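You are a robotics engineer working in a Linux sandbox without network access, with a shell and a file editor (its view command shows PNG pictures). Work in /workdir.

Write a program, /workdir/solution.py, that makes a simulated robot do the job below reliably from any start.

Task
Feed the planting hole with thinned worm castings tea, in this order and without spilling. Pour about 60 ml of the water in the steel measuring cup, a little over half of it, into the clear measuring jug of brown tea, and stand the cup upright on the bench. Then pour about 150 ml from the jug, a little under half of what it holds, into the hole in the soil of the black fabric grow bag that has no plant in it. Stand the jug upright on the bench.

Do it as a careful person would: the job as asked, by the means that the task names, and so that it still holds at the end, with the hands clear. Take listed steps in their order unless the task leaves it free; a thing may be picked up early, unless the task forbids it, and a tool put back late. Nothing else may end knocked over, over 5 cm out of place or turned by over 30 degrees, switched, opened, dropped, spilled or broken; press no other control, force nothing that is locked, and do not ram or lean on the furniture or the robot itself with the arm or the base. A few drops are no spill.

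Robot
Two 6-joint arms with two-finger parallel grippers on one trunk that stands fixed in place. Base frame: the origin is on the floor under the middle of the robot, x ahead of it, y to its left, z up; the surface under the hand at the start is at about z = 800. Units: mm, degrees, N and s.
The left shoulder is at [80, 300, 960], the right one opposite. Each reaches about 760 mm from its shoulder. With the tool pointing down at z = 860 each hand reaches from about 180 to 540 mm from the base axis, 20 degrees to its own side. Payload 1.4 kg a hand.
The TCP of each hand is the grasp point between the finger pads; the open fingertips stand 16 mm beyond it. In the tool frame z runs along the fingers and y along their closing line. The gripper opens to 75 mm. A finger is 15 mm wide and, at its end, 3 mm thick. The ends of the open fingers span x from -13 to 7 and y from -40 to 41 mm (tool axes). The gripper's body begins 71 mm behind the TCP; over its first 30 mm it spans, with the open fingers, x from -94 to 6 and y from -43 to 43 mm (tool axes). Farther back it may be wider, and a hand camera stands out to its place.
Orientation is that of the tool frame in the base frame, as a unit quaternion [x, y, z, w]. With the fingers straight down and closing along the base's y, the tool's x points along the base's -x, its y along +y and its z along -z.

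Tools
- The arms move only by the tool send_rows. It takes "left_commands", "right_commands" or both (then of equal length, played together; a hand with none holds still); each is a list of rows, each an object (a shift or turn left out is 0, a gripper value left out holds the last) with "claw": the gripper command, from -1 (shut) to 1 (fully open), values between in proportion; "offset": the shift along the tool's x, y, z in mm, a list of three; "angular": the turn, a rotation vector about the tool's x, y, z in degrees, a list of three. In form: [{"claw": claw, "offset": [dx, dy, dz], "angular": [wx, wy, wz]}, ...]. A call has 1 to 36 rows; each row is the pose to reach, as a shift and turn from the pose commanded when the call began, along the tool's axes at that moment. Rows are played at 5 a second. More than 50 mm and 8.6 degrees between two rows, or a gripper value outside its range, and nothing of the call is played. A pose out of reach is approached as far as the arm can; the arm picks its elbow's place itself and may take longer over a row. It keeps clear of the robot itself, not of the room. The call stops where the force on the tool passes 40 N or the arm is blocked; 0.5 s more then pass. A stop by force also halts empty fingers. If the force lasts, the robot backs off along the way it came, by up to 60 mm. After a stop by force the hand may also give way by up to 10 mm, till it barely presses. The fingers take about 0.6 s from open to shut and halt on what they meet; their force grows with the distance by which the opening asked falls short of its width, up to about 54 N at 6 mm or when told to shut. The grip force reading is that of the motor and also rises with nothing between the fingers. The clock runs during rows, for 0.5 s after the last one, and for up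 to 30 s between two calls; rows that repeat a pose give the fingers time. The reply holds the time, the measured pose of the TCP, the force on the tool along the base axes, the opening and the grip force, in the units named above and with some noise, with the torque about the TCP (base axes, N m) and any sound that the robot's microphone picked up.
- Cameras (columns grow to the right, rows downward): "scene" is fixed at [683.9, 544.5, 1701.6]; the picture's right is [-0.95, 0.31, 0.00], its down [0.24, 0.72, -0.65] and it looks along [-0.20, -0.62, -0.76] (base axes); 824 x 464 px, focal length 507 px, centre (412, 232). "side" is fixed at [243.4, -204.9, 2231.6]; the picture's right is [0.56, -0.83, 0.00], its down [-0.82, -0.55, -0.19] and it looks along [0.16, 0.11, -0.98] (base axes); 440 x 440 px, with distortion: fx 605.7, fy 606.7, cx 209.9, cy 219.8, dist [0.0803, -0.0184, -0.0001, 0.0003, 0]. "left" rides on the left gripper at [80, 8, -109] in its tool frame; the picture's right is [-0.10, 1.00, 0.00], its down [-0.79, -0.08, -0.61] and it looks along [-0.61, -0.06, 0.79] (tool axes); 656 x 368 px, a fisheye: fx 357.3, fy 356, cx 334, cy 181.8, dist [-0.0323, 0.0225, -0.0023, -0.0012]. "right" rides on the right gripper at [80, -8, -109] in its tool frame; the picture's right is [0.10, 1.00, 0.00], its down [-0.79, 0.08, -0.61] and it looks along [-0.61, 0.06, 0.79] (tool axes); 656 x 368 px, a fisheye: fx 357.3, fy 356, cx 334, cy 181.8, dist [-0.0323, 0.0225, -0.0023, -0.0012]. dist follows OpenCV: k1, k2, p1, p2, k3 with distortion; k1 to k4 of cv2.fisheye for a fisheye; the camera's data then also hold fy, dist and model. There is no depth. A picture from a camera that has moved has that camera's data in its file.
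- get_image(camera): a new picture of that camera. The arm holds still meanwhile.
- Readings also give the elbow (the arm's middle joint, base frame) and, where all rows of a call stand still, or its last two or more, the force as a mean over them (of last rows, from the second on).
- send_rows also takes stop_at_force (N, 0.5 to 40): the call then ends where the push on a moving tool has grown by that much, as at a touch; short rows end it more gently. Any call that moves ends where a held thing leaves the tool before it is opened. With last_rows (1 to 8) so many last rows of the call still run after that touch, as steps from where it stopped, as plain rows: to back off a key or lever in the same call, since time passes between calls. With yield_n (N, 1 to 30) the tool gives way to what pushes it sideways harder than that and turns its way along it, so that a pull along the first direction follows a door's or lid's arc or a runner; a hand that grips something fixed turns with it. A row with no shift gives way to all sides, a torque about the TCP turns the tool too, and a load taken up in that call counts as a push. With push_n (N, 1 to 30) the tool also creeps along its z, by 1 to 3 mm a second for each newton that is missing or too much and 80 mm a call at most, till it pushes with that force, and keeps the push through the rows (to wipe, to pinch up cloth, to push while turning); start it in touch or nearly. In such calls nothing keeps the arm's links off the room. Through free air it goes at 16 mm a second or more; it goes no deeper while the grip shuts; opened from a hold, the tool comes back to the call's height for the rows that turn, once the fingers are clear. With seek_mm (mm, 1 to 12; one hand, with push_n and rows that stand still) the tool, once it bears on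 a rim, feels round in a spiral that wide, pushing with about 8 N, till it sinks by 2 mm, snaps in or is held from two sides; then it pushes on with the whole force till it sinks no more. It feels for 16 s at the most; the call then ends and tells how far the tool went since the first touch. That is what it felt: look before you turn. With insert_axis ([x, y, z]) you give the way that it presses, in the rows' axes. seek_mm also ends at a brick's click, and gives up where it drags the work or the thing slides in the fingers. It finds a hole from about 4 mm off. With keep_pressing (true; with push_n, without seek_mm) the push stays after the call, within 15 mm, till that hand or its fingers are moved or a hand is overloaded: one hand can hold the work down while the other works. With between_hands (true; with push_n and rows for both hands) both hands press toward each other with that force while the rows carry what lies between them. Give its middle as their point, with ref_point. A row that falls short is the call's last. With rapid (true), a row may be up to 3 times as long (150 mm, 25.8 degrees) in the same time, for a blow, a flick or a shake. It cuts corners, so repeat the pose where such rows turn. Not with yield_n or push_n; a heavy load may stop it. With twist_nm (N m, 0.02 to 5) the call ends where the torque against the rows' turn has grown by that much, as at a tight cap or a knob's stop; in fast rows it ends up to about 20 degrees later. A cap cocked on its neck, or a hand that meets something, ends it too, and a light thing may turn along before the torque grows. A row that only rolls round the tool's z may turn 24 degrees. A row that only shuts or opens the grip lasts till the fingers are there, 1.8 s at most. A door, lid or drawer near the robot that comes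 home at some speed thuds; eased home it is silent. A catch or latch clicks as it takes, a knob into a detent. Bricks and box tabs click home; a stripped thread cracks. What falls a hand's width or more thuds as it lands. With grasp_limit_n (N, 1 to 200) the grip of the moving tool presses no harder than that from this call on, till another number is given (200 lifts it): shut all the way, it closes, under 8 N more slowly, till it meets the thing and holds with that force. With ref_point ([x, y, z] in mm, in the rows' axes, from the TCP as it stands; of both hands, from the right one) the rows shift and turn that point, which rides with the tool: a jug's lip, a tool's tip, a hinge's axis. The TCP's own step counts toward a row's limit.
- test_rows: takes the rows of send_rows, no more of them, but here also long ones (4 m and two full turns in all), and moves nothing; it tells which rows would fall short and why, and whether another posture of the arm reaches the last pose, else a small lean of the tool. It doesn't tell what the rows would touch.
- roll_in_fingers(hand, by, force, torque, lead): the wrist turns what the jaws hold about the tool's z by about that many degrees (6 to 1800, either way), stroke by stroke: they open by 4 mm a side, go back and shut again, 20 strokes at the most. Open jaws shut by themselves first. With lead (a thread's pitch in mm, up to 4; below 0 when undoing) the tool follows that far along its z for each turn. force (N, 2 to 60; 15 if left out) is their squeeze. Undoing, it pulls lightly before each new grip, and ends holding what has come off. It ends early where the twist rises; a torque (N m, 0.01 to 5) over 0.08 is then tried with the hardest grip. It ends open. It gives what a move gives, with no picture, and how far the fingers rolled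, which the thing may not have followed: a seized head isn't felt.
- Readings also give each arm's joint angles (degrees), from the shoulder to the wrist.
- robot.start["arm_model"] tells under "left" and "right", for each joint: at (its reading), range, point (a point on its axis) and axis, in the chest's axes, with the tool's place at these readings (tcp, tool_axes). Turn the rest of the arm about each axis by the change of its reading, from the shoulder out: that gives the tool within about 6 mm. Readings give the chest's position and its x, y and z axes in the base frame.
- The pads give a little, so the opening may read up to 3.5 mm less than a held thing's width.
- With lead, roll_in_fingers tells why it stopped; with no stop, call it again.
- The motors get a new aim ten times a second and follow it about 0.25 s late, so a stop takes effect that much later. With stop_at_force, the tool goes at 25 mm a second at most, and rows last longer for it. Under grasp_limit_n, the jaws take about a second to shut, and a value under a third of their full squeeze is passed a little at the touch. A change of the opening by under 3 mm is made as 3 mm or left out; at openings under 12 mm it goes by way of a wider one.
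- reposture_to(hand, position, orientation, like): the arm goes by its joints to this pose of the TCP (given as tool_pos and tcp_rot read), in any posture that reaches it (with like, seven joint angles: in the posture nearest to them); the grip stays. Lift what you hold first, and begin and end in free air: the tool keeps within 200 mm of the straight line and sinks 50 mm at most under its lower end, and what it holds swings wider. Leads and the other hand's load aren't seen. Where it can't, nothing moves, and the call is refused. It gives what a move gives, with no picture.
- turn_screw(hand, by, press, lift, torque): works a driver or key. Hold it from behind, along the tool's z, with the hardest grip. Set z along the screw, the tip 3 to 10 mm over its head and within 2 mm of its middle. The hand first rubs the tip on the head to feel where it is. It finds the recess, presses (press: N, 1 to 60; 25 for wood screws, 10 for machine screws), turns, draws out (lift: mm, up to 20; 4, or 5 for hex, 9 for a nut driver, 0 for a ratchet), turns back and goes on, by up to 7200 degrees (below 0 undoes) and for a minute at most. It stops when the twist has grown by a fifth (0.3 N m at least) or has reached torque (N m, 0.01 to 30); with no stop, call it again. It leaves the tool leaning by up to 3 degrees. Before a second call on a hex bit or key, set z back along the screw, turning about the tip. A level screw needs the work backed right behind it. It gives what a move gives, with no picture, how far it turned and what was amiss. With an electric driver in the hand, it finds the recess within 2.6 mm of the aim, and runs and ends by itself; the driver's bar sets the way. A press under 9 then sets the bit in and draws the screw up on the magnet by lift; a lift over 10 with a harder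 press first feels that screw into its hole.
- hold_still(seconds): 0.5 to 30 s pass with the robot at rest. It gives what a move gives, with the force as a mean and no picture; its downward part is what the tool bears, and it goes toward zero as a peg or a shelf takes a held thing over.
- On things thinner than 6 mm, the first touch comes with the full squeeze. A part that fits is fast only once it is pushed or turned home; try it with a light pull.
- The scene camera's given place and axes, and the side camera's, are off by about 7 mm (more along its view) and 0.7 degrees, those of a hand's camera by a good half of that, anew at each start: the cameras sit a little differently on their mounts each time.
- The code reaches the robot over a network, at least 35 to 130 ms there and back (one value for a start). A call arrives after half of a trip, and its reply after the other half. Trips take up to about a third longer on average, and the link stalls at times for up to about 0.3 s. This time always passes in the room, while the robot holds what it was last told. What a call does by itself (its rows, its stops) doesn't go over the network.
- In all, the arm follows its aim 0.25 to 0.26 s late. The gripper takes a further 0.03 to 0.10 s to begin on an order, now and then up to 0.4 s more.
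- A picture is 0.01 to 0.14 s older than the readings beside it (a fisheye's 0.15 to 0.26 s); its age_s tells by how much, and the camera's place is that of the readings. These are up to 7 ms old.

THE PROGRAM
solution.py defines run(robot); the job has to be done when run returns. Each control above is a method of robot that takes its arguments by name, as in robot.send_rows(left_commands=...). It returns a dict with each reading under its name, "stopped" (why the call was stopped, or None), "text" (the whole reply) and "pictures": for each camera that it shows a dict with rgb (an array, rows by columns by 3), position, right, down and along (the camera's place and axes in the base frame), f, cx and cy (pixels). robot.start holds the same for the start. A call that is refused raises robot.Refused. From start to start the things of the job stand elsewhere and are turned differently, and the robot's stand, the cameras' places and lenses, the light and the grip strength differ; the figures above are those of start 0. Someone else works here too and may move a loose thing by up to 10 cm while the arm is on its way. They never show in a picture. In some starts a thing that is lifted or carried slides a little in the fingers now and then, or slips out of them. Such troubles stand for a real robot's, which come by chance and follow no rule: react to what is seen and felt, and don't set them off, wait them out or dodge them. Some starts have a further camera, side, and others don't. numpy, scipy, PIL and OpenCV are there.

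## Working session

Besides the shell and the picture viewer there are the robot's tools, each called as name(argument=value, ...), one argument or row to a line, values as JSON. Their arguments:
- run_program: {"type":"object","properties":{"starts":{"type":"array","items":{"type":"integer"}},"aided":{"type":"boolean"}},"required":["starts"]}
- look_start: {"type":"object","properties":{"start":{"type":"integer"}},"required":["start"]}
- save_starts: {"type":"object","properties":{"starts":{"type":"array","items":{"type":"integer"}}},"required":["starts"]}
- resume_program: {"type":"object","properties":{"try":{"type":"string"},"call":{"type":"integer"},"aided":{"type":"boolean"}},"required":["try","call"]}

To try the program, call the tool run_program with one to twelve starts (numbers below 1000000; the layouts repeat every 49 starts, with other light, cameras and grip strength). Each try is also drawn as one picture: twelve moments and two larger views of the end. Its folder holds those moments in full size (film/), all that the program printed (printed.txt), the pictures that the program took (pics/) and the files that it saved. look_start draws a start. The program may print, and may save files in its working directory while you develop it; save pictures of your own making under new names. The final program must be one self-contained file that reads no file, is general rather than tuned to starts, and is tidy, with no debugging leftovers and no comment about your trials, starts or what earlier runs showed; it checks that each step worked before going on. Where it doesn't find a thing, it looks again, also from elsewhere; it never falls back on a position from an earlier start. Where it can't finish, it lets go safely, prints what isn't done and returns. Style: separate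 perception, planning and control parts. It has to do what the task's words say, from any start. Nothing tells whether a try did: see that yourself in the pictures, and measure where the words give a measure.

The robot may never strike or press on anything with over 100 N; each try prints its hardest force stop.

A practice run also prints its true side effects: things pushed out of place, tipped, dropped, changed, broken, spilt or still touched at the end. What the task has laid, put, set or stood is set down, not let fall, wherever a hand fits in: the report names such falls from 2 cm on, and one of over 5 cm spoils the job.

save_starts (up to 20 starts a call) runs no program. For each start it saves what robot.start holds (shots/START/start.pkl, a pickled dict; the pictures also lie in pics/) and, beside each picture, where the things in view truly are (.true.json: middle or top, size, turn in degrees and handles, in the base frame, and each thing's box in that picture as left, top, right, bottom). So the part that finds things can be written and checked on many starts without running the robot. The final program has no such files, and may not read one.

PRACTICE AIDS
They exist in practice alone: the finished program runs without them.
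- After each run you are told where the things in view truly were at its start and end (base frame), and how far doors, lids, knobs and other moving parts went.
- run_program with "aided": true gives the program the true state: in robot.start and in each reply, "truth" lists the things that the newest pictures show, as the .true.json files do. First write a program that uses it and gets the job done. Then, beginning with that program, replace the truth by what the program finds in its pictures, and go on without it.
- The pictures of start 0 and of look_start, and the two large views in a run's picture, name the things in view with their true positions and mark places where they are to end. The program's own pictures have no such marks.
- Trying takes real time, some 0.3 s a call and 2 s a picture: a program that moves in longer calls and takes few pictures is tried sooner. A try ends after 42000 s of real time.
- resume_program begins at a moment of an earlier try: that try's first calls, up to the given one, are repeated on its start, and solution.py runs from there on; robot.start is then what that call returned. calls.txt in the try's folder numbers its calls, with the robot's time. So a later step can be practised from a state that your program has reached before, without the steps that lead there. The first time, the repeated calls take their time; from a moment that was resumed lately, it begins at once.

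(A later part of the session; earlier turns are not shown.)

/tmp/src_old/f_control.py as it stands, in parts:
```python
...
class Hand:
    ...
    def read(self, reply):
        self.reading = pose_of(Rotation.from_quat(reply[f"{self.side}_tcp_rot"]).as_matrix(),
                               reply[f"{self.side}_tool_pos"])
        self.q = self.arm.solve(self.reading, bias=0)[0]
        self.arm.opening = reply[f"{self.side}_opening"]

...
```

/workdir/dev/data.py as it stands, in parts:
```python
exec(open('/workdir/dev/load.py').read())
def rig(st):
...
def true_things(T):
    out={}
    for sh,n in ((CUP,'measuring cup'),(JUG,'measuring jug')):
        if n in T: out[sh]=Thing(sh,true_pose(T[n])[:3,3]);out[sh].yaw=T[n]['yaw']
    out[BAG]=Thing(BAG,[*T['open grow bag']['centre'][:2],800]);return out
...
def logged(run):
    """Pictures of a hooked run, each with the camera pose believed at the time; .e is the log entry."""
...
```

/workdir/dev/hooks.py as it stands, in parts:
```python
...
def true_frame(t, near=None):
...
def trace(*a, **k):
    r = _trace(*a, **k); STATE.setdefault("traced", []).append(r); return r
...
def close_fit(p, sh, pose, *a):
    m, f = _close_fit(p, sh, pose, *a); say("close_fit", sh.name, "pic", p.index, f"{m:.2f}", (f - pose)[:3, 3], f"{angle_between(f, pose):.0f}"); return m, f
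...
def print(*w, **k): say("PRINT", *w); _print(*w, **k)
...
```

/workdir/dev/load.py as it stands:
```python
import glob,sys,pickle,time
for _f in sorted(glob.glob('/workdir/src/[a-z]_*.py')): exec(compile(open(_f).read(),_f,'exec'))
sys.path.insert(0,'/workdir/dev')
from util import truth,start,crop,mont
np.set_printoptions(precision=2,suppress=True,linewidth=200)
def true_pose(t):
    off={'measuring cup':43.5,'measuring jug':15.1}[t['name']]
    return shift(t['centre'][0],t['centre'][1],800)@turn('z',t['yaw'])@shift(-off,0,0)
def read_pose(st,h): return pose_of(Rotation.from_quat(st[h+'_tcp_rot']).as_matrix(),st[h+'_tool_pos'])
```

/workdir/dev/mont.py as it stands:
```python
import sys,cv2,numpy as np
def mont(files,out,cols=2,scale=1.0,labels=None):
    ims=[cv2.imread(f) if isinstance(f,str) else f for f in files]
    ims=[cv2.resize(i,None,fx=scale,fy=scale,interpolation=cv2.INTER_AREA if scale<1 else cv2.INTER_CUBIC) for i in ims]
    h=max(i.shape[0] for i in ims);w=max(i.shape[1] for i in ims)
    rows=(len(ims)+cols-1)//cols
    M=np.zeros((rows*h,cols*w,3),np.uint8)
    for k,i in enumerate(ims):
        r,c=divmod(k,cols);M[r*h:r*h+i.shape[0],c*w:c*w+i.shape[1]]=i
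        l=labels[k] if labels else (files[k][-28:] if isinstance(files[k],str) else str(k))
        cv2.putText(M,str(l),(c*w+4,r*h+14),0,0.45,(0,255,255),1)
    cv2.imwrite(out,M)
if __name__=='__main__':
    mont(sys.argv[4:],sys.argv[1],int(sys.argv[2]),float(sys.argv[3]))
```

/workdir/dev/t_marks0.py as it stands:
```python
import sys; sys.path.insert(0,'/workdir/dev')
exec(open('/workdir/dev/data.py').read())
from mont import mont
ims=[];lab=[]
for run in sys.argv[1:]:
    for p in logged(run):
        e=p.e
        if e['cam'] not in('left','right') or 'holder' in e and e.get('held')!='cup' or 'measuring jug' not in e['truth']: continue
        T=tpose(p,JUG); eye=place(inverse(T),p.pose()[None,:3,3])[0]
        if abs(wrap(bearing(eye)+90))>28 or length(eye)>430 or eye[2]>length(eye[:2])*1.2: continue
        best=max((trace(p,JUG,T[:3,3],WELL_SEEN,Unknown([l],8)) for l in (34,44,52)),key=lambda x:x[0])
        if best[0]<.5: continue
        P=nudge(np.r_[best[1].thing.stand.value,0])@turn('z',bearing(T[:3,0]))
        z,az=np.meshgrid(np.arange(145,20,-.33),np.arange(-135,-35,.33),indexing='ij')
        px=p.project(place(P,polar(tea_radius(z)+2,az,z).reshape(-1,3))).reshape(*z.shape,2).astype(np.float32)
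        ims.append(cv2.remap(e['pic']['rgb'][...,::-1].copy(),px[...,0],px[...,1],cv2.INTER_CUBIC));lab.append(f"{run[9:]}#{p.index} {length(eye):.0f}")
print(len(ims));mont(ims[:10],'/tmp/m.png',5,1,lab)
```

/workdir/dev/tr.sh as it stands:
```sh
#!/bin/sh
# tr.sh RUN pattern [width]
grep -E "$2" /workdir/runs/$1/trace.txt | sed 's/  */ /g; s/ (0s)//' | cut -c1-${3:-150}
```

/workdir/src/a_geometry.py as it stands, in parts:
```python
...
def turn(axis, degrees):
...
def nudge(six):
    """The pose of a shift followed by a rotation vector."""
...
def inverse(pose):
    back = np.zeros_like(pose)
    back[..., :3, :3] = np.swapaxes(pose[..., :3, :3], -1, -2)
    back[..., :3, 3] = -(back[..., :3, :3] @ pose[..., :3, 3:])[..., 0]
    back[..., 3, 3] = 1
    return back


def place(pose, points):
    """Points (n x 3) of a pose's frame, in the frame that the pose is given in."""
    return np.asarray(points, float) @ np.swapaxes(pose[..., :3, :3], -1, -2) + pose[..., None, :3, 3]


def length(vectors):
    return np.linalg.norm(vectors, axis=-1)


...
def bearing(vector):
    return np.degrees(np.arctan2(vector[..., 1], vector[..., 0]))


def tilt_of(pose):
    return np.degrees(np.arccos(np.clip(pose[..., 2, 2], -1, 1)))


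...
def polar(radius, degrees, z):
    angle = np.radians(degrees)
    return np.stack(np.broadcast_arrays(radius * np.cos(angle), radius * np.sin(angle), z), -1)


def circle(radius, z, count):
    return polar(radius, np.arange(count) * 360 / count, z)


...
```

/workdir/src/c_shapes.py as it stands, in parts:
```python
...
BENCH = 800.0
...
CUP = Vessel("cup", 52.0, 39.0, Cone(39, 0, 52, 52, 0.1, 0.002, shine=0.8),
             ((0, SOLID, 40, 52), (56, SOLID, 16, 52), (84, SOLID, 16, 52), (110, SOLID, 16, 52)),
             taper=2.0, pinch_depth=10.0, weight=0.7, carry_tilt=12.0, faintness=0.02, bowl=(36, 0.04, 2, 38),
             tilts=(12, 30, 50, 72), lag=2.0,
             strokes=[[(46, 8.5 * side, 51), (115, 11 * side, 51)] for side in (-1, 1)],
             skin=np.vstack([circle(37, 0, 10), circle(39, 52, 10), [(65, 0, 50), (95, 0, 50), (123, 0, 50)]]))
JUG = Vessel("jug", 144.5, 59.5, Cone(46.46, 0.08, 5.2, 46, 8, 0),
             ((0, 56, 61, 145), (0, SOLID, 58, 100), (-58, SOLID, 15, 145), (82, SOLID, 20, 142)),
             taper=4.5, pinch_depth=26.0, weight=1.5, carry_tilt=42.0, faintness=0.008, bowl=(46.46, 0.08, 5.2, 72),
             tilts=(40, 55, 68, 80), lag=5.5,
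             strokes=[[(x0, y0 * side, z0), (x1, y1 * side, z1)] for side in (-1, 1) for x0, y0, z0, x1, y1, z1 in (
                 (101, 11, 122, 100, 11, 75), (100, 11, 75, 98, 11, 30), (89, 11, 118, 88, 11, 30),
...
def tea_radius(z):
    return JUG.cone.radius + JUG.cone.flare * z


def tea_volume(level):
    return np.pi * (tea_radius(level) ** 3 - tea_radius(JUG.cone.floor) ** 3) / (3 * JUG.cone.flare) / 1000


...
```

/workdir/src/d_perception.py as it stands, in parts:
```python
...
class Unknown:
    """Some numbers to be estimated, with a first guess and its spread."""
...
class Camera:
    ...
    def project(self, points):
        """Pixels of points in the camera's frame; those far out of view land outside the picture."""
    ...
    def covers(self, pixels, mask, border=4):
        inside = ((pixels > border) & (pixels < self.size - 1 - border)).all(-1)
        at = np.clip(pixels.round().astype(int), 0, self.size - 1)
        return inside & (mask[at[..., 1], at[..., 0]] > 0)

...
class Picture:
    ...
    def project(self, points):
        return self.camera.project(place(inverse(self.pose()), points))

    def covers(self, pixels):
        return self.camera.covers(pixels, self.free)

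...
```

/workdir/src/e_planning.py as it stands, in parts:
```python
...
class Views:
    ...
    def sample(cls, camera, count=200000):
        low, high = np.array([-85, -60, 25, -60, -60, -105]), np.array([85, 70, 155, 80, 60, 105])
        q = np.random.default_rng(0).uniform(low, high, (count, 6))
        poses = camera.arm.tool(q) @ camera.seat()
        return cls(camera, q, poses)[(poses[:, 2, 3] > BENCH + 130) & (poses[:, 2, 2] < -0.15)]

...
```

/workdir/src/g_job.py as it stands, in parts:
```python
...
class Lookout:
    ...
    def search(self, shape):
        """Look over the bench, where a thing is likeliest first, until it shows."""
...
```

View /tmp/m.png

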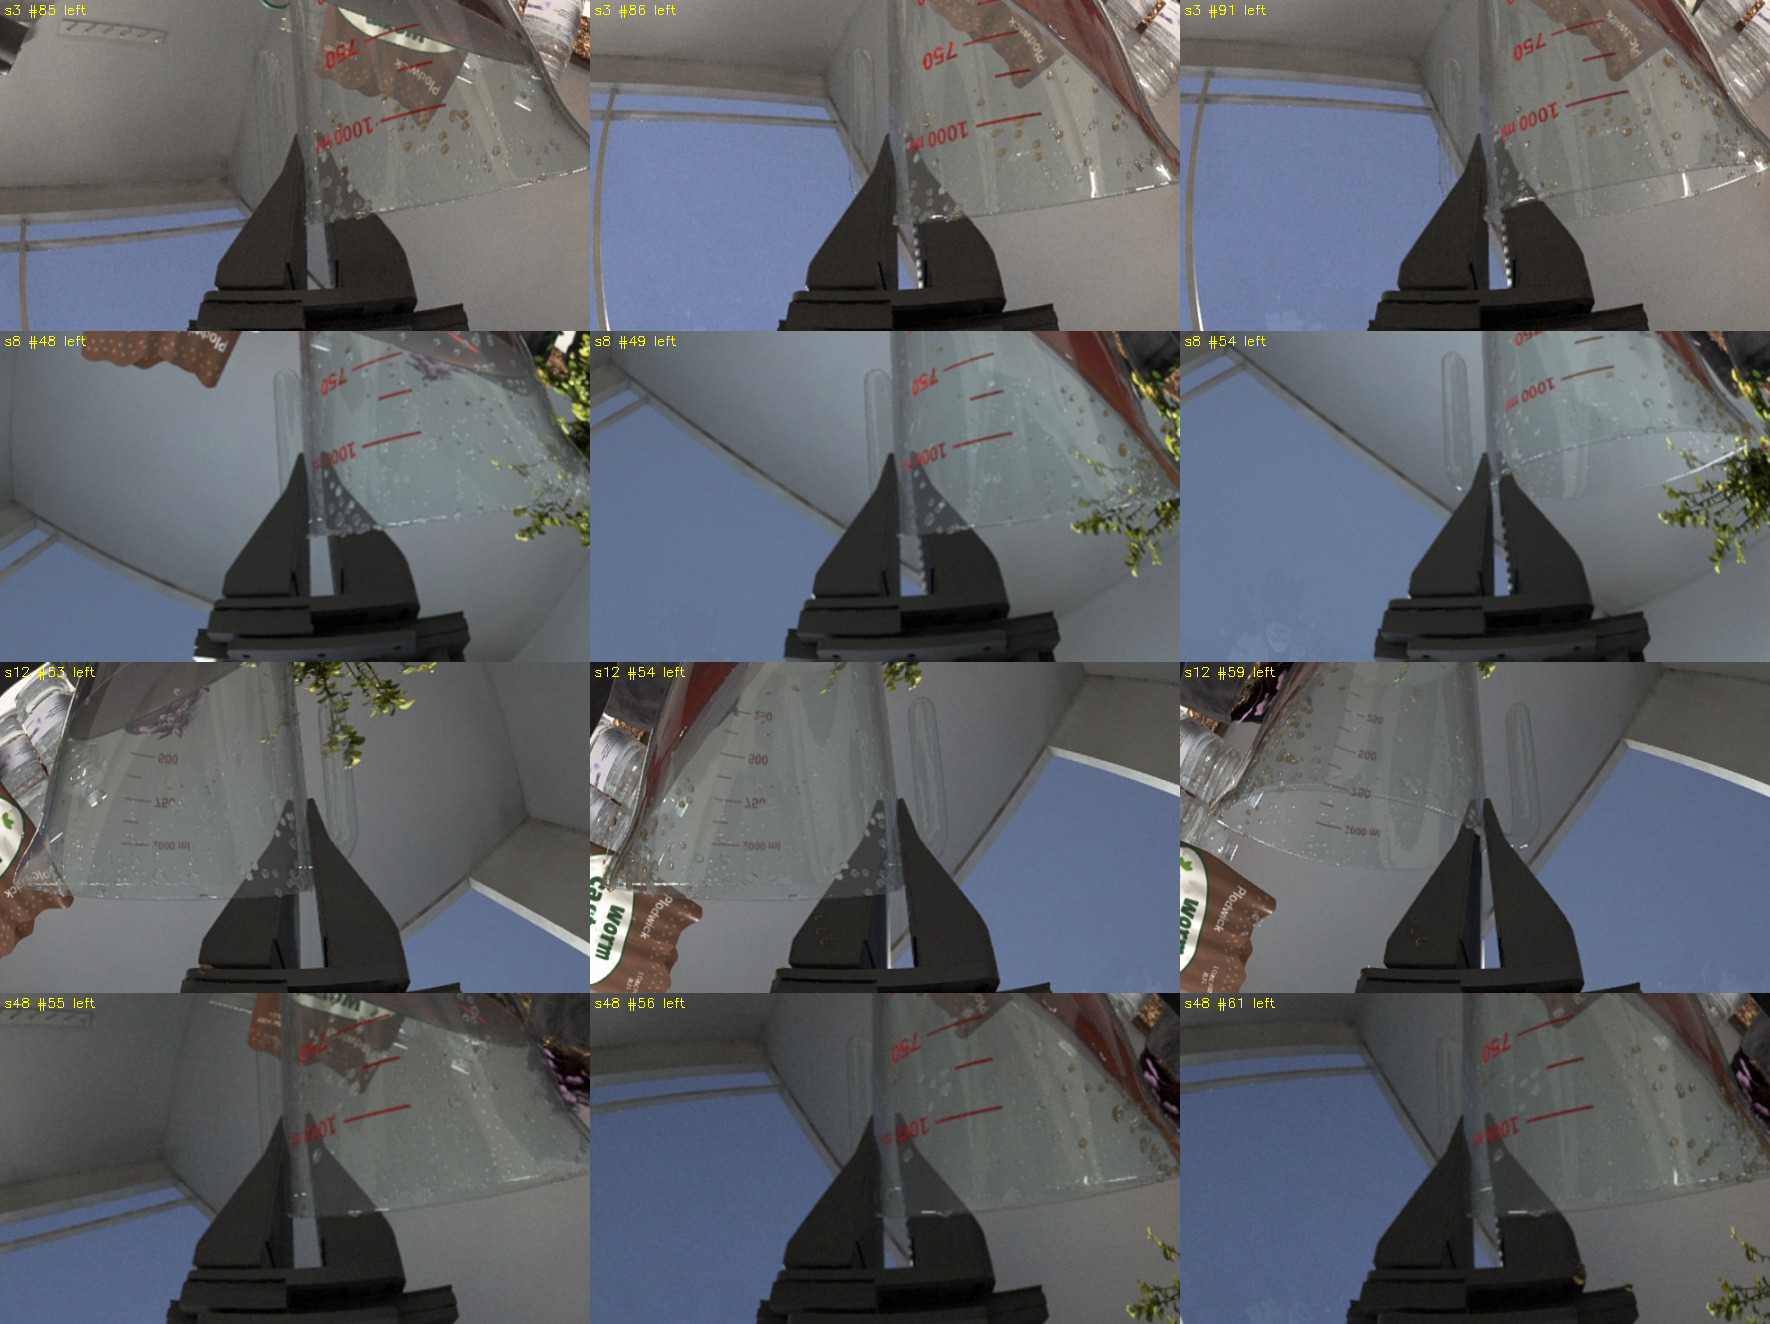

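```bash
cd /workdir && sed -i 's/>28 or length(eye)>430 or eye\[2\]>length(eye\[:2\])\*1.2/>40 or length(eye)>520 or eye[2]>length(eye[:2])*1.5/' dev/t_marks0.py && OMP_NUM_THREADS=1 python3 dev/t_marks0.py 017_start{1,3,8,12,27,29,30,34,37,48} 2>&1 | tail -1
```

```text
23
```

View /tmp/m.png

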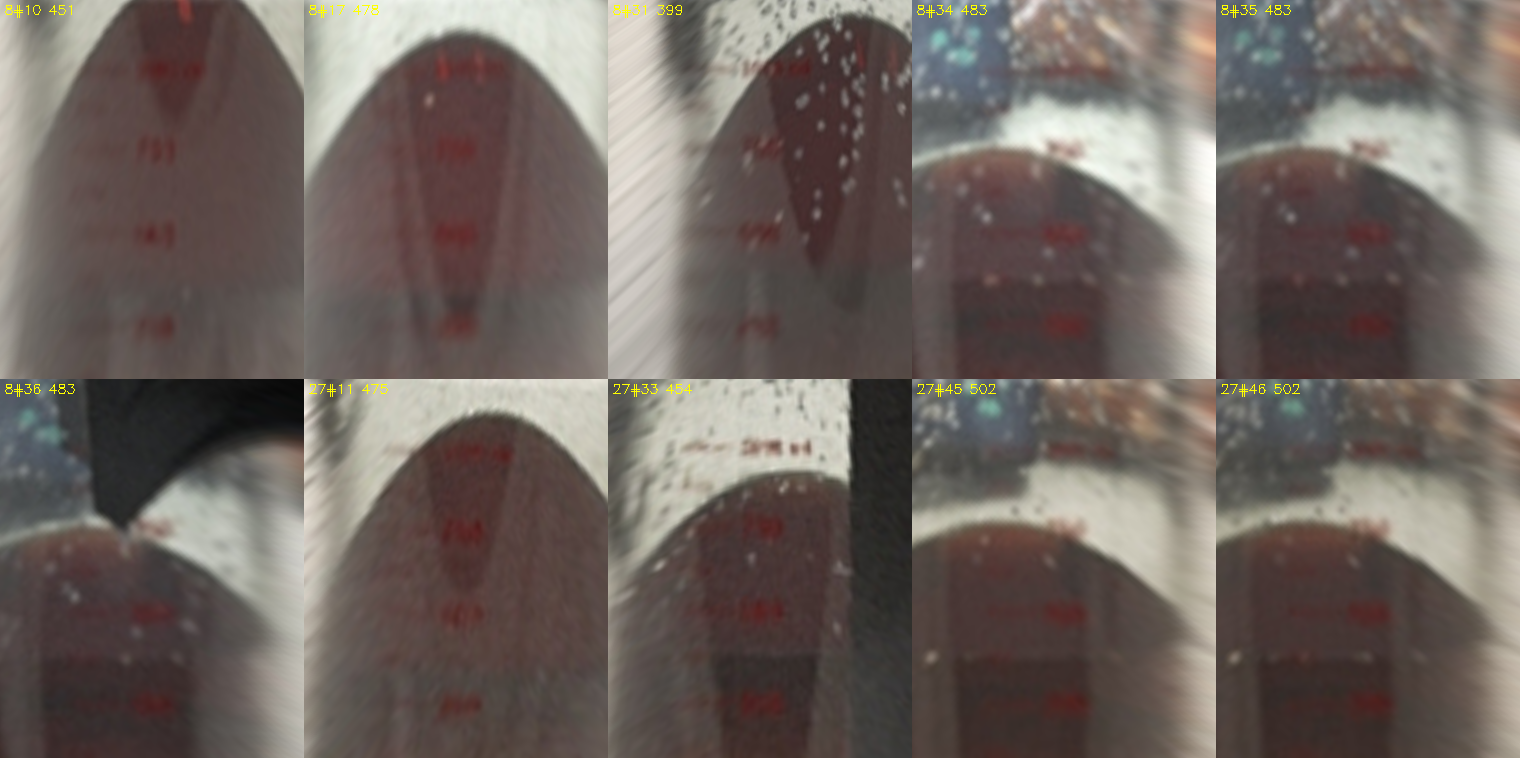

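```bash
cd /workdir && cat > dev/marks.py <<'E'
def scale_print(P=None):
    """Points of the red scale on the jug's wall."""
    P = P or dict(z=(37.2, 67.3, 95.5, 122.0), a0=-110, a1=-93, a2=-101, t0=-91, w=(13, 22.5), h=(7, 5.5), r=2.0)
    points = []
    heights = np.interp(np.arange(7) / 2, range(4), P['z'])
    for k, z in enumerate(heights):
        points += [(az, z) for az in np.arange(P['a0'], P['a2'] if k % 2 else P['a1'], 0.7)]
    for z, words in zip(P['z'], ("250", "500", "750", "1000 ml")):
        page = cv2.putText(np.zeros((20, 80), np.uint8), words, (2, 15), cv2.FONT_HERSHEY_SIMPLEX, 0.5, 1)
        rows, cols = np.nonzero(page)
        big = int(len(words) > 3)
        az = P['t0'] + np.degrees((cols - cols.min()) / np.ptp(cols) * P['w'][big] / tea_radius(z))
        points += zip(az, z + (0.5 - (rows - rows.min()) / np.ptp(rows)) * P['h'][big])
    az, z = np.transpose(points)
    return polar(tea_radius(z) + P['r'], az, z)
MARKS = scale_print()

def red_ink(picture):
    red, green, blue = np.moveaxis(np.log(picture.rgb + 0.1), -1, 0)
    ink = cv2.morphologyEx(red - 1.5 * green + 0.5 * blue, cv2.MORPH_TOPHAT, np.ones((11, 11)))
    return ink ** 2 / (ink ** 2 + 0.2 ** 2)

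def marks_fit(picture, pose, pivot, spread, marks=None, seed=0):
    marks = MARKS if marks is None else marks
    ink = red_ink(picture)
    rng, mean, cov = np.random.default_rng(seed), np.zeros(7), np.eye(7)
    best = np.zeros((1, 7))
    for count, blur in ((4000, 7), (1500, 6), (1000, 5), (600, 4), (600, 3), (400, 2), (400, 2), (300, 1.3), (300, 1.3), (300, 1), (300, 1), (300, 1)):
        moves = best[rng.integers(len(best), size=count)] + rng.multivariate_normal(mean, cov, count)
        poses = pivot @ nudge(moves[:, :6] * spread[:6]) @ inverse(pivot) @ pose @ turn("z", moves[:, 6] * spread[6])
        pixels = picture.project(place(poses, marks[::int(blur)]))
        visible = picture.camera.covers(pixels, 1 | picture.free, 0)
        image = (cv2.GaussianBlur(ink, (0, 0), blur) - cv2.GaussianBlur(ink, (0, 0), 3 * blur + 3))
        match = (sample(image, pixels) * visible).sum(-1) / np.sqrt(visible.sum(-1).clip(1) * visible.shape[-1])
        order = np.argsort(0.01 * (moves ** 2).sum(-1) * (blur / 7) - match / match.max())[:30]
        best = moves[order]; cov = 0.4 * np.cov(best.T)
    return match[order[0]], poses[order[0]]
E
cat > dev/t_marks1.py <<'E'
import sys; sys.path.insert(0,'/workdir/dev')
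exec(open('/workdir/dev/data.py').read()); exec(open('/workdir/dev/marks.py').read())
ims=[];lab=[]
for a in sys.argv[1:]:
    run,sel=a.split(':');L=logged(run)
    for i in map(int,sel.split(',')):
        p=L[i];e=p.e;pose=e['tool']@inverse(e['grip']);t=time.time()
        m,P=marks_fit(p,pose,e['tool'],np.array([8,3,8,3,6,3,7.]))
        print(run,i,'%.2f'%m,'%.1fs'%(time.time()-t),'tilt %.1f -> %.1f true %s'%(tilt_of(pose),tilt_of(P),e['truth']['measuring jug']['tilt']))
        im=(np.repeat(red_ink(p)[...,None],3,-1)*255).astype(np.uint8)
        for x,y in p.project(place(P,MARKS)).round().astype(int):
            if 0<=x<656 and 0<=y<368: im[y,x]=(0,0,255)
        ims.append(im[:220,60:560]);lab.append(f'{run[9:]}#{i}')
mont(ims,'/tmp/m.png',3,1,lab)
E
OMP_NUM_THREADS=1 python3 dev/t_marks1.py 017_start3:81,85,91 017_start8:44,49,54 017_start12:44,54,59
```

```text
017_start3 81 0.13 0.7s tilt 0.2 -> 1.2 true 3
017_start3 85 0.20 0.7s tilt 40.1 -> 40.9 true 42
017_start3 91 0.21 0.7s tilt 64.6 -> 66.9 true 68
017_start8 44 0.13 0.5s tilt 0.3 -> 1.8 true 1
017_start8 49 0.17 0.4s tilt 63.1 -> 60.3 true 61
017_start8 54 0.13 0.5s tilt 68.9 -> 68.2 true 69
017_start12 44 0.03 0.5s tilt 0.2 -> 5.8 true 2
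017_start12 54 0.04 0.5s tilt 65.0 -> 63.3 true 64
017_start12 59 0.04 0.4s tilt 66.2 -> 73.8 true 75
```

View /tmp/m.png

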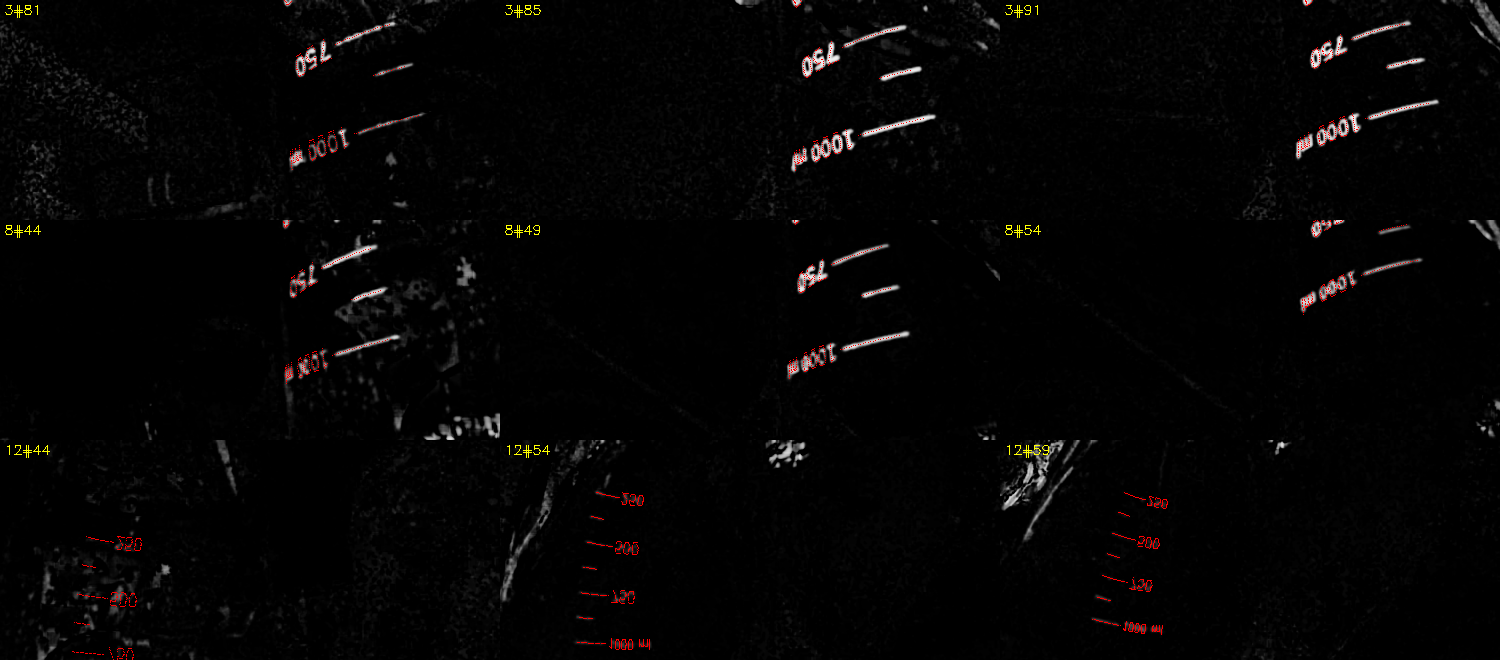

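```bash
cd /workdir && cat > dev/t_marks2.py <<'E'
import sys; sys.path.insert(0,'/workdir/dev')
exec(open('/workdir/dev/data.py').read()); exec(open('/workdir/dev/marks.py').read())
ims=[];lab=[]
z,az=np.meshgrid(np.arange(130,30,-.2),np.arange(-118,-60,.2),indexing='ij')
for a in sys.argv[1:]:
    run,sel=a.split(':');L=logged(run);acc=[]
    for i in map(int,sel.split(',')):
        p=L[i];e=p.e;pose=e['tool']@inverse(e['grip'])
        m,P=marks_fit(p,pose,e['tool'],np.array([8,3,8,3,6,3,7.]))
        px=p.project(place(P,polar(tea_radius(z)+2,az,z).reshape(-1,3))).reshape(*z.shape,2).astype(np.float32)
        acc.append(cv2.remap(e['pic']['rgb'][...,::-1].copy(),px[...,0],px[...,1],cv2.INTER_CUBIC))
    im=np.clip(np.mean(acc,0)*1.6,0,255).astype(np.uint8)
    for q in MARKS: im[int(round((130-q[2])/.2)),int(round((bearing(q)+118)/.2))]=(0,255,0)
    ims.append(im);lab.append(run[9:])
mont(ims,'/tmp/m.png',5,1,lab)
E
for s in 29 30 34 37; do dev/tr.sh 017_start$s "pouring|take left" 100 | tail -3; done; OMP_NUM_THREADS=1 python3 dev/t_marks2.py 017_start3:86,91 017_start8:48,49 017_start48:56,61 017_start12:49,54
```

```text
 537.1 pouring 62.3 pic 50 open 5.8 ERR top [ 5.1 -0.3 5.2] rot [ 3. -2.2 -0.1] tilt 60
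 591.9 pouring 67.3 pic 55 open 5.9 ERR top [ 2.8 -0.8 6.2] rot [ 4. -1.6 1.4] tilt 64
 638.3 pouring 68.4 pic 60 open 5.8 ERR top [ 5.2 -0.6 6.3] rot [ 4.8 -1.7 -0.3] tilt 64
 469.0 take left jug grip az 37 lean 45 q [-46.8 38.4 58.6 51.6 -34.4 -56.7] (5s)
 506.3 pouring 62.3 pic 49 open 6.9 ERR top [ 0.7 -6.8 1.2] rot [-1.1 -5.9 -3.2] tilt 63
 549.7 pouring 64.0 pic 54 open 6.3 ERR top [ 2.2 -6.4 2.3] rot [-1.1 -7.7 -2.5] tilt 65
 618.2 pouring 68.6 pic 56 open 2.2 ERR top [28.7 10.9 -3.8] rot [-10.1 0.8 10.5] tilt 61
 679.8 pouring 72.5 pic 61 open 2.2 ERR top [16.9 13. 3. ] rot [-26.5 16.4 12.9] tilt 42
1163.2 PRINT Not done: pouring the tea into the hole and standing the jug.
 477.9 take left jug grip az 33 lean 55 q [-51.6 55.8 31.2 62.4 -45.5 -57.3] (4s)
 516.8 pouring 62.3 pic 51 open 11.1 ERR top [-10.1 6.7 7.8] rot [-2. -0.9 -2. ] tilt 62
 565.2 pouring 65.0 pic 56 open 10.9 ERR top [-10.5 7.3 8.3] rot [-2.1 -1.4 -2.5] tilt 65
```

View /tmp/m.png

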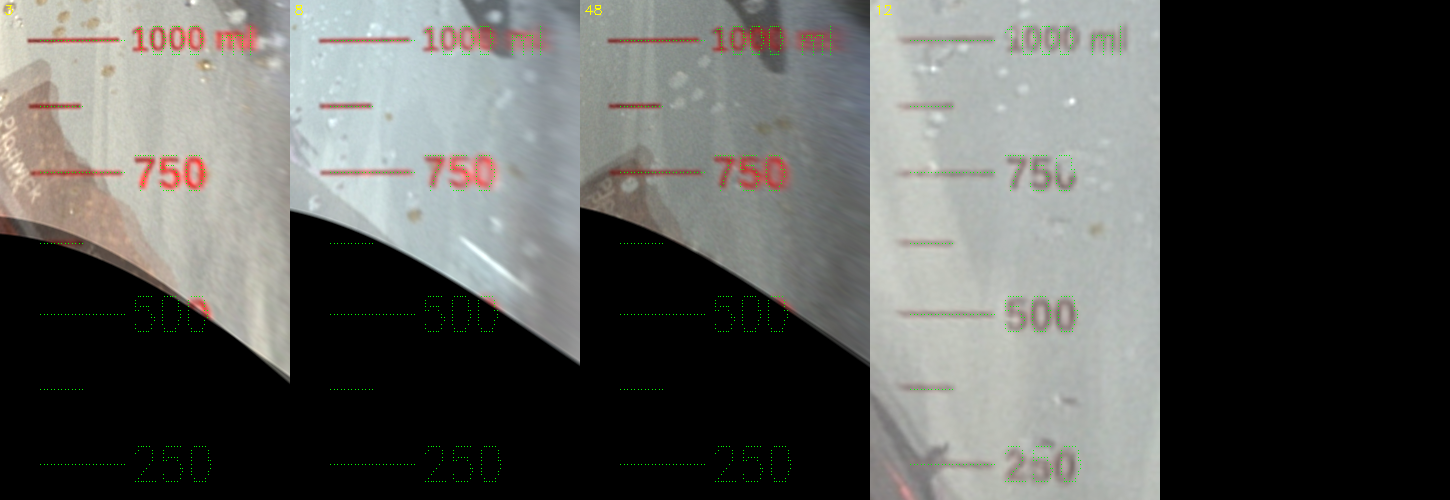

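```bash
cd /workdir && cat > dev/marks.py <<'E'
def printed_scale():
    """Points of the red lines and figures on the jug's wall."""
    heights = (37.2, 52.4, 67.3, 81.5, 95.5, 108.8, 122.0)
    points = [(azimuth, z) for k, z in enumerate(heights) for azimuth in np.arange(-112, -101.5 if k % 2 else -93.8, 0.5)]
    for z, figure in zip(heights[::2], ("250", "500", "750", "1000")):
        rows, columns = np.nonzero(cv2.putText(np.zeros((20, 50), np.uint8), figure, (2, 15), cv2.FONT_HERSHEY_SIMPLEX, 0.4, 1))
        width, height = (13.2, 5.4) if len(figure) == 3 else (14.2, 4.4)
        points += zip(-90.7 + width * (columns - columns.min()) / np.ptp(columns), z - height * ((rows - rows.min()) / np.ptp(rows) - 0.5))
    azimuth, z = np.transpose(points)
    return polar(tea_radius(z) + 2, azimuth, z)
MARKS = printed_scale()
K=0.12
def red_ink(picture):
    red, green, blue = np.moveaxis(np.log(picture.rgb + 0.1), -1, 0)
    ink = cv2.morphologyEx(red - 1.5 * green + 0.5 * blue, cv2.MORPH_TOPHAT, np.ones((11, 11)))
    return ink ** 2 / (ink ** 2 + K ** 2)

def marks_fit(picture, pose, pivot, spread, marks=None, seed=0):
    marks = MARKS if marks is None else marks
    ink = red_ink(picture)
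    rng, mean, cov = np.random.default_rng(seed), np.zeros(7), np.eye(7)
    best = np.zeros((1, 7))
    for count, blur in ((6000, 6), (3000, 5), (2000, 4), (1000, 3), (1000, 3), (600, 2), (600, 2), (300, 1.3), (300, 1.3), (300, 1), (300, 1), (300, 1)):
        moves = best[rng.integers(len(best), size=count)] + rng.multivariate_normal(mean, cov, count)
        poses = pivot @ nudge(moves[:, :6] * spread[:6]) @ inverse(pivot) @ pose @ turn("z", moves[:, 6] * spread[6])
        pixels = picture.project(place(poses, marks[::int(blur)]))
        visible = picture.camera.covers(pixels, 1 | picture.free, 0)
        image = (cv2.GaussianBlur(ink, (0, 0), blur) - cv2.GaussianBlur(ink, (0, 0), 3 * blur + 3))
        match = (sample(image, pixels) * visible).sum(-1) / np.sqrt(visible.sum(-1).clip(1) * visible.shape[-1])
        order = np.argsort(0.01 * (moves ** 2).sum(-1) * (blur / 7) - match / match.max())[:30]
        best = moves[order]; cov = 0.4 * np.cov(best.T)
    k=order[0]
    norm=image/np.sqrt(cv2.GaussianBlur(image**2,(0,0),6)+0.02**2)
    return sample(norm,pixels[k][visible[k]]).mean(), poses[k], visible[k].mean()
E
cat > dev/t_marks3.py <<'E'
import sys; sys.path.insert(0,'/workdir/dev')
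exec(open('/workdir/dev/data.py').read()); exec(open('/workdir/dev/marks.py').read())
for run in sys.argv[1:]:
    print(run)
    for p in logged(run):
        e=p.e
        if e.get('held')!='jug': continue
        pose=e['tool']@inverse(e['grip'])
        R=[marks_fit(p,pose,e['tool'],np.array([8,3,8,3,6,3,7.]),seed=s) for s in (0,1)];m,P,v=R[0]
        d=inverse(pose)@P;pt=e['grip'][:3,3]
        print(f" {p.index} {e['cam'][0]}{bearing(pt):.0f} o{e['opening'][e['cam']]} m{m:.2f}/{R[1][0]:.2f} v{v:.1f} tilt {tilt_of(pose):.1f}>{tilt_of(P):.1f}/{tilt_of(R[1][1]):.1f} T{e['truth']['measuring jug']['tilt']} dz {place(d,[pt])[0,2]-pt[2]:.0f} rot",*Rotation.from_matrix(d[:3,:3]).as_rotvec(degrees=True).round(1))
E
(OMP_NUM_THREADS=1 python3 dev/t_marks3.py 017_start{3,12,29} > /tmp/a.txt & OMP_NUM_THREADS=1 python3 dev/t_marks3.py 017_start{27,30,37} > /tmp/b.txt; wait); cat /tmp/a.txt /tmp/b.txt
```

```text
017_start3
 56 r82 o5.5 m0.29/0.27 v1.0 tilt 0.2>5.5/10.3 T2 dz 21 rot -5.5 0.2 0.1
 57 r82 o0.0 m0.46/0.42 v0.5 tilt 8.5>8.9/6.7 T0 dz -6 rot -1.3 4.4 -22.1
 72 r115 o5.2 m0.86/0.86 v1.0 tilt 0.4>6.6/6.4 T2 dz -8 rot -6.9 1.0 -3.5
 73 r115 o5.0 m0.82/0.81 v1.0 tilt 0.5>1.6/2.9 T3 dz 2 rot -1.6 0.8 -5.3
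 81 l-37 o6.7 m1.51/1.56 v0.5 tilt 0.2>1.8/2.3 T3 dz -6 rot -0.9 -1.8 -3.0
 85 l-37 o6.3 m1.59/1.59 v0.5 tilt 40.1>40.7/40.8 T42 dz -6 rot 0.1 -0.7 -4.8
 86 l-37 o5.7 m1.61/1.61 v0.5 tilt 61.7>60.5/60.5 T61 dz -5 rot 1.9 1.4 -7.0
 90 l-37 o4.6 m1.62/1.62 v0.5 tilt 40.1>42.6/42.6 T44 dz -8 rot 4.6 -2.0 -8.2
 91 l-37 o4.6 m1.66/1.66 v0.5 tilt 64.6>66.9/67.0 T68 dz -8 rot 4.9 -1.9 -8.3
 93 l-37 o4.0 m1.59/1.59 v0.5 tilt 0.9>9.8/10.0 T13 dz -11 rot 7.9 -4.1 -8.8
017_start12
 36 r40 o5.0 m0.91/0.93 v1.0 tilt 0.5>2.7/2.7 T3 dz 3 rot 0.6 2.2 1.7
 37 r40 o5.0 m0.62/0.56 v1.0 tilt 0.6>7.8/8.2 T3 dz 3 rot 2.2 6.9 -4.2
 44 l37 o6.0 m0.34/0.33 v1.0 tilt 0.2>12.1/13.3 T2 dz 15 rot 4.6 11.1 -16.2
 48 l37 o6.0 m0.72/0.79 v1.0 tilt 40.1>41.2/40.1 T39 dz -9 rot -5.5 -0.5 6.4
 49 l37 o6.0 m1.35/1.32 v1.0 tilt 62.2>59.9/60.2 T61 dz -2 rot 0.1 2.3 1.3
 53 l37 o5.8 m1.19/1.18 v1.0 tilt 40.2>37.7/38.2 T39 dz -1 rot 0.6 2.5 -0.2
 54 l37 o5.8 m1.43/1.43 v1.0 tilt 65.0>62.8/62.8 T64 dz -2 rot -0.1 2.2 2.2
 58 l37 o2.8 m1.19/1.20 v1.0 tilt 40.3>46.3/47.1 T49 dz -15 rot -4.5 -5.6 5.9
 59 l37 o2.8 m1.32/1.30 v1.0 tilt 66.2>72.9/72.8 T75 dz -17 rot -5.7 -6.1 7.7
 64 l37 o2.8 m0.16/0.22 v1.0 tilt 2.5>8.7/12.6 T10 dz 10 rot -6.0 -2.2 22.3
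017_start29
 38 r-50 o5.0 m0.49/0.49 v1.0 tilt 0.4>1.9/1.7 T3 dz 1 rot 1.4 1.4 8.3
 39 r-50 o5.0 m0.41/0.41 v1.0 tilt 2.1>5.6/3.2 T2 dz 6 rot 2.1 -3.2 12.1
 45 l-40 o6.1 m1.35/1.30 v0.5 tilt 0.1>2.1/1.1 T1 dz -7 rot -1.5 1.6 0.9
 49 l-40 o5.9 m1.55/1.56 v0.5 tilt 40.0>38.2/38.2 T39 dz -6 rot -0.9 1.8 -0.1
 50 l-40 o5.8 m1.47/1.46 v0.5 tilt 62.3>60.2/60.1 T60 dz -4 rot 0.6 2.1 -2.1
 54 l-40 o6.1 m1.59/1.59 v0.5 tilt 40.0>37.3/37.1 T39 dz -6 rot -2.1 2.8 0.7
 55 l-40 o5.9 m1.57/1.56 v0.5 tilt 67.3>62.2/62.6 T64 dz -6 rot -0.7 5.0 -0.4
 59 l-40 o6.1 m1.56/1.56 v0.5 tilt 40.1>37.2/37.1 T38 dz -6 rot -2.4 3.1 0.9
 60 l-40 o5.8 m1.59/1.59 v0.5 tilt 68.4>63.5/63.5 T64 dz -6 rot -0.6 4.9 -1.0
 62 l-40 o6.1 m0.82/0.82 v0.6 tilt 0.4>3.3/3.6 T2 dz -3 rot 0.9 3.6 6.8
017_start27
 39 r-40 o2.6 m0.95/0.95 v0.4 tilt 0.3>6.3/6.8 T2 dz -18 rot 6.0 -1.1 -8.1
 41 r-40 o2.9 m1.12/1.10 v0.4 tilt 5.0>5.2/5.8 T0 dz -30 rot -2.1 5.1 -3.4
 48 r-115 o5.8 m1.00/1.01 v0.8 tilt 0.2>14.4/13.3 T1 dz -12 rot -1.4 -14.3 -11.8
 49 r-115 o5.8 m0.96/0.95 v0.8 tilt 1.4>14.8/14.4 T1 dz -12 rot -1.3 -14.1 -13.5
 55 l-37 o6.7 m1.60/1.59 v0.5 tilt 0.3>1.8/2.4 T2 dz -1 rot -1.0 1.3 -7.2
 59 l-37 o6.7 m1.56/1.56 v0.5 tilt 40.1>38.9/38.8 T40 dz -1 rot -0.8 1.1 -7.0
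 60 l-37 o6.1 m1.60/1.60 v0.5 tilt 62.2>60.5/60.5 T62 dz -4 rot 0.7 1.7 -6.4
 64 l-37 o4.9 m1.62/1.62 v0.5 tilt 40.0>42.5/42.5 T44 dz -7 rot 3.8 -2.1 -8.2
 65 l-37 o4.9 m1.63/1.64 v0.5 tilt 65.3>67.4/67.5 T69 dz -8 rot 3.4 -1.8 -7.7
 67 l-37 o4.9 m1.69/1.68 v0.5 tilt 0.4>4.1/3.8 T8 dz -8 rot 3.4 -1.6 -7.8
017_start30
 37 r85 o5.3 m0.47/0.48 v1.0 tilt 0.1>9.8/11.0 T3 dz -6 rot -4.5 8.6 -7.9
 38 r85 o5.3 m0.48/0.44 v0.9 tilt 1.1>2.3/2.6 T2 dz 1 rot -1.2 1.4 -7.9
 44 l37 o8.2 m0.29/0.40 v1.0 tilt 0.6>5.4/9.2 T4 dz 16 rot -5.7 0.4 6.6
 48 l37 o7.6 m0.97/0.97 v1.0 tilt 39.5>40.7/40.7 T42 dz 2 rot 1.6 -1.1 -1.6
 49 l37 o6.9 m1.34/1.33 v1.0 tilt 62.3>60.7/61.0 T63 dz 1 rot -1.6 1.6 -2.5
 53 l37 o6.9 m1.25/1.26 v1.0 tilt 40.0>42.0/42.1 T43 dz -0 rot -1.8 -1.9 0.4
 54 l37 o6.3 m1.39/1.39 v1.0 tilt 64.0>64.2/64.2 T65 dz -0 rot -4.1 -0.0 3.7
 56 l37 o6.3 m0.26/0.34 v1.0 tilt 0.5>4.8/4.6 T6 dz 39 rot 0.1 5.0 5.2
017_start37
 39 r37 o8.4 m1.00/1.01 v1.0 tilt 0.2>0.8/0.2 T2 dz 7 rot 0.8 -0.2 -6.9
 40 r37 o8.2 m0.36/0.36 v1.0 tilt 1.1>1.2/0.6 T2 dz 3 rot -2.0 -1.1 -8.5
 46 l33 o11.2 m0.27/0.25 v1.0 tilt 0.3>3.1/2.3 T2 dz 3 rot -3.2 -0.8 2.4
 50 l33 o11.1 m0.91/0.90 v1.0 tilt 40.1>39.6/39.7 T39 dz 3 rot -0.4 0.4 -1.4
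 51 l33 o11.1 m1.13/1.09 v1.0 tilt 62.3>61.7/62.1 T62 dz 2 rot -0.8 0.6 -2.8
 55 l33 o10.9 m1.11/1.12 v1.0 tilt 40.3>39.7/39.5 T40 dz 2 rot -1.0 0.6 -0.7
 56 l33 o10.9 m1.22/1.23 v1.0 tilt 65.0>64.5/64.6 T65 dz 3 rot -0.9 0.5 0.0
 58 l33 o10.9 m0.26/0.31 v1.0 tilt 1.8>10.1/7.3 T1 dz 18 rot -10.4 -4.6 13.8
```

```bash
cd /workdir && cat > dev/levels.py <<'E'
"""Independent check of the amounts: the standing jug's level in all hand pictures, by phase."""
import sys,re; sys.path.insert(0,'/workdir/dev')
exec(open('/workdir/dev/data.py').read())
for run in sys.argv[1:]:
    lines=open(f'/workdir/runs/{run}/trace.txt').read().splitlines()
    times={k:[float(l.split()[0]) for l in lines if 'record' in l and k+' done' in l] for k in ('cup','jug')}
    pos={int(m[1]):np.array([float(m[2]),float(m[3]),BENCH]) for l in lines for m in [re.search(r'pic (\d+) (?:left|right) jug (?:NEW )?\[ *(\S+) +(\S+?) *\]',l)] if m}
    ph=[[],[],[]]
    for p in logged(run):
        if p.index not in pos: continue
        t=float(p.e['tag'][:-1]);k=0 if not times['cup'] or t<times['cup'][0] else 1 if t>times['cup'][-1] and (not times['jug'] or t<times['jug'][0]) else 2 if times['jug'] and t>times['jug'][-1] else None
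        if k is None: continue
        m,s=max((trace(p,JUG,pos[p.index],(30,30,1.5,.3,.3),Unknown([l],8)) for l in range(18,60,5)),key=lambda x:x[0])
        eye=p.pose()[:3,3]-pos[p.index]
        if m>.55 and s.visible>.85: ph[k].append((tea_volume(s.thing.top.value[0]),(length(eye[:2])/length(eye)**2)**2))
    v=[np.average([a for a,_ in x],weights=[w for _,w in x]) if x else np.nan for x in ph]
    print(run,*[f"{a:.0f}±{np.std([b for b,_ in x]) if x else 0:.0f}({len(x)})" for a,x in zip(v,ph)],f"water {v[1]-v[0]:.0f} tea {v[1]-v[2]:.0f} | said",*re.findall(r'(\d+) ml\.',lines[-1]),'| true tilts',*[l.split()[-1] for l in lines if ' pouring ' in l and 'tilt' in l])
E
(OMP_NUM_THREADS=1 python3 dev/levels.py 017_start{3,8,12,29} > /tmp/a.txt & OMP_NUM_THREADS=1 python3 dev/levels.py 017_start{27,30,37,48} > /tmp/b.txt; wait); cat /tmp/a.txt /tmp/b.txt; for s in 29 30 37; do dev/tr.sh 017_start$s "record jug|record  *jug" 60| tr '\n' ';'; echo; done
```

```text
017_start3 289±16(23) 350±17(21) 175±0(1) water 61 tea 175 | said 61 240 | true tilts 50 53 55 61 68
017_start8 290±8(10) 341±6(11) 150±0(1) water 50 tea 191 | said 57 194 | true tilts 49 53 61 69
017_start12 294±9(12) 353±2(9) 86±0(1) water 59 tea 268 | said 66 236 | true tilts 45 60 61 64 75
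017_start29 295±11(9) 332±20(12) nan±0(0) water 37 tea nan | said 56 141 | true tilts 44 53 60 64 64
017_start27 290±10(13) 344±7(15) 130±0(1) water 54 tea 214 | said 57 192 | true tilts 44 53 55 62 69
017_start30 281±11(10) 342±7(11) 182±0(1) water 61 tea 160 | said 57 149 | true tilts 47 56 63 65
017_start37 285±10(10) 351±6(10) 210±0(1) water 66 tea 141 | said 61 151 | true tilts 44 53 56 62 65
017_start48 291±8(15) 331±19(9) 193±0(1) water 40 tea 138 | said 56 157 | true tilts 45 54 61 65
 503.7 record jug done 0.0 lag 0.0; 559.3 record jug done 56.3 lag 6.3; 608.8 record jug done 127.6 lag 7.7; 655.2 record jug done 141.5 lag 8.2;
 476.3 record jug done 0.0 lag 0.0; 522.9 record jug done 113.9 lag 3.6; 567.9 record jug done 148.9 lag 3.5;
 486.6 record jug done 0.0 lag 0.0; 535.2 record jug done 93.8 lag 4.8; 585.5 record jug done 150.6 lag 4.6;
```

```bash
cd /workdir && cat > dev/t_held.py <<'E'
import sys; sys.path.insert(0,'/workdir/dev')
exec(open('/workdir/dev/data.py').read())
ims=[];lab=[]
for run in sys.argv[1:]:
    out=[]
    for p in logged(run):
        e=p.e
        if e.get('held')!='cup' or e['opening']['right']<1: continue
        pose=e['tool']@inverse(e['grip']);T=true_frame(e['truth']['measuring cup'],pose)
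        m,P=close_fit(p,CUP,pose,e['tool'],(6,3,6,3,6,3))
        ax=lambda A:np.degrees(np.arccos(min(1,A[:3,2]@T[:3,2])))
        out.append(f"{p.index}:m{m:.2f} {ax(pose):.0f}>{ax(P):.0f}")
        im=e['pic']['rgb'][...,::-1].copy()
        for x,y in p.project(place(P,np.vstack([circle(39,51,90),circle(36,0,40)]))).round().astype(int): cv2.circle(im,(int(x),int(y)),1,(0,255,0),-1)
        if len(out) in (1,3): ims.append(im);lab.append(f'{run[9:]}#{p.index}')
    print(run,*out,sep=' | ')
mont(ims[:12],'/tmp/m.png',4,.6,lab)
E
OMP_NUM_THREADS=1 python3 dev/t_held.py 017_start{1,3,8,12,27,29,30,34,37,48}
```

```text
017_start1 | 32:m0.69 1>3 | 36:m0.72 3>2 | 37:m0.71 0>2 | 39:m0.71 3>2 | 40:m0.69 1>3 | 42:m0.72 2>2 | 43:m0.73 1>0 | 45:m0.72 0>2 | 46:m0.71 2>1 | 48:m0.62 1>2
017_start3 | 19:m0.67 6>2 | 29:m0.58 4>1 | 36:m0.74 8>4 | 40:m0.67 10>1 | 41:m0.59 11>1 | 43:m0.68 10>1 | 44:m0.49 12>3 | 46:m0.65 12>2 | 47:m0.52 12>3 | 49:m0.58 14>5
017_start8 | 20:m0.68 4>3 | 24:m0.66 12>1 | 25:m0.60 12>2 | 27:m0.64 12>3 | 28:m0.54 12>1 | 30:m0.54 10>4
017_start12 | 19:m0.65 1>2 | 23:m0.74 1>2 | 24:m0.59 1>2 | 26:m0.67 5>2 | 27:m0.58 14>1 | 29:m0.51 15>3
017_start27 | 19:m0.73 1>2 | 23:m0.78 1>1 | 24:m0.60 1>2 | 26:m0.77 2>3 | 27:m0.56 1>0 | 29:m0.73 2>1 | 30:m0.67 1>0 | 32:m0.61 1>2
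017_start29 | 20:m0.79 2>2 | 24:m0.68 1>1 | 25:m0.65 1>2 | 27:m0.64 1>3 | 28:m0.58 2>4 | 30:m0.68 2>2
017_start30 | 19:m0.79 4>0 | 23:m0.77 4>2 | 24:m0.74 3>2 | 27:m0.72 4>3 | 28:m0.67 3>2 | 30:m0.56 2>10
017_start34 | 20:m0.58 2>2 | 24:m0.58 2>2 | 25:m0.55 3>1 | 27:m0.58 3>2 | 28:m0.51 3>7 | 30:m0.46 10>4
017_start37 | 19:m0.73 1>2 | 23:m0.75 1>1 | 24:m0.63 1>2 | 26:m0.74 1>2 | 27:m0.60 1>1 | 29:m0.73 1>1 | 30:m0.62 1>2 | 32:m0.51 2>2
017_start48 | 27:m0.69 3>1 | 31:m0.79 7>1 | 32:m0.58 7>4 | 34:m0.74 7>2 | 35:m0.61 8>2 | 37:m0.56 6>1
```

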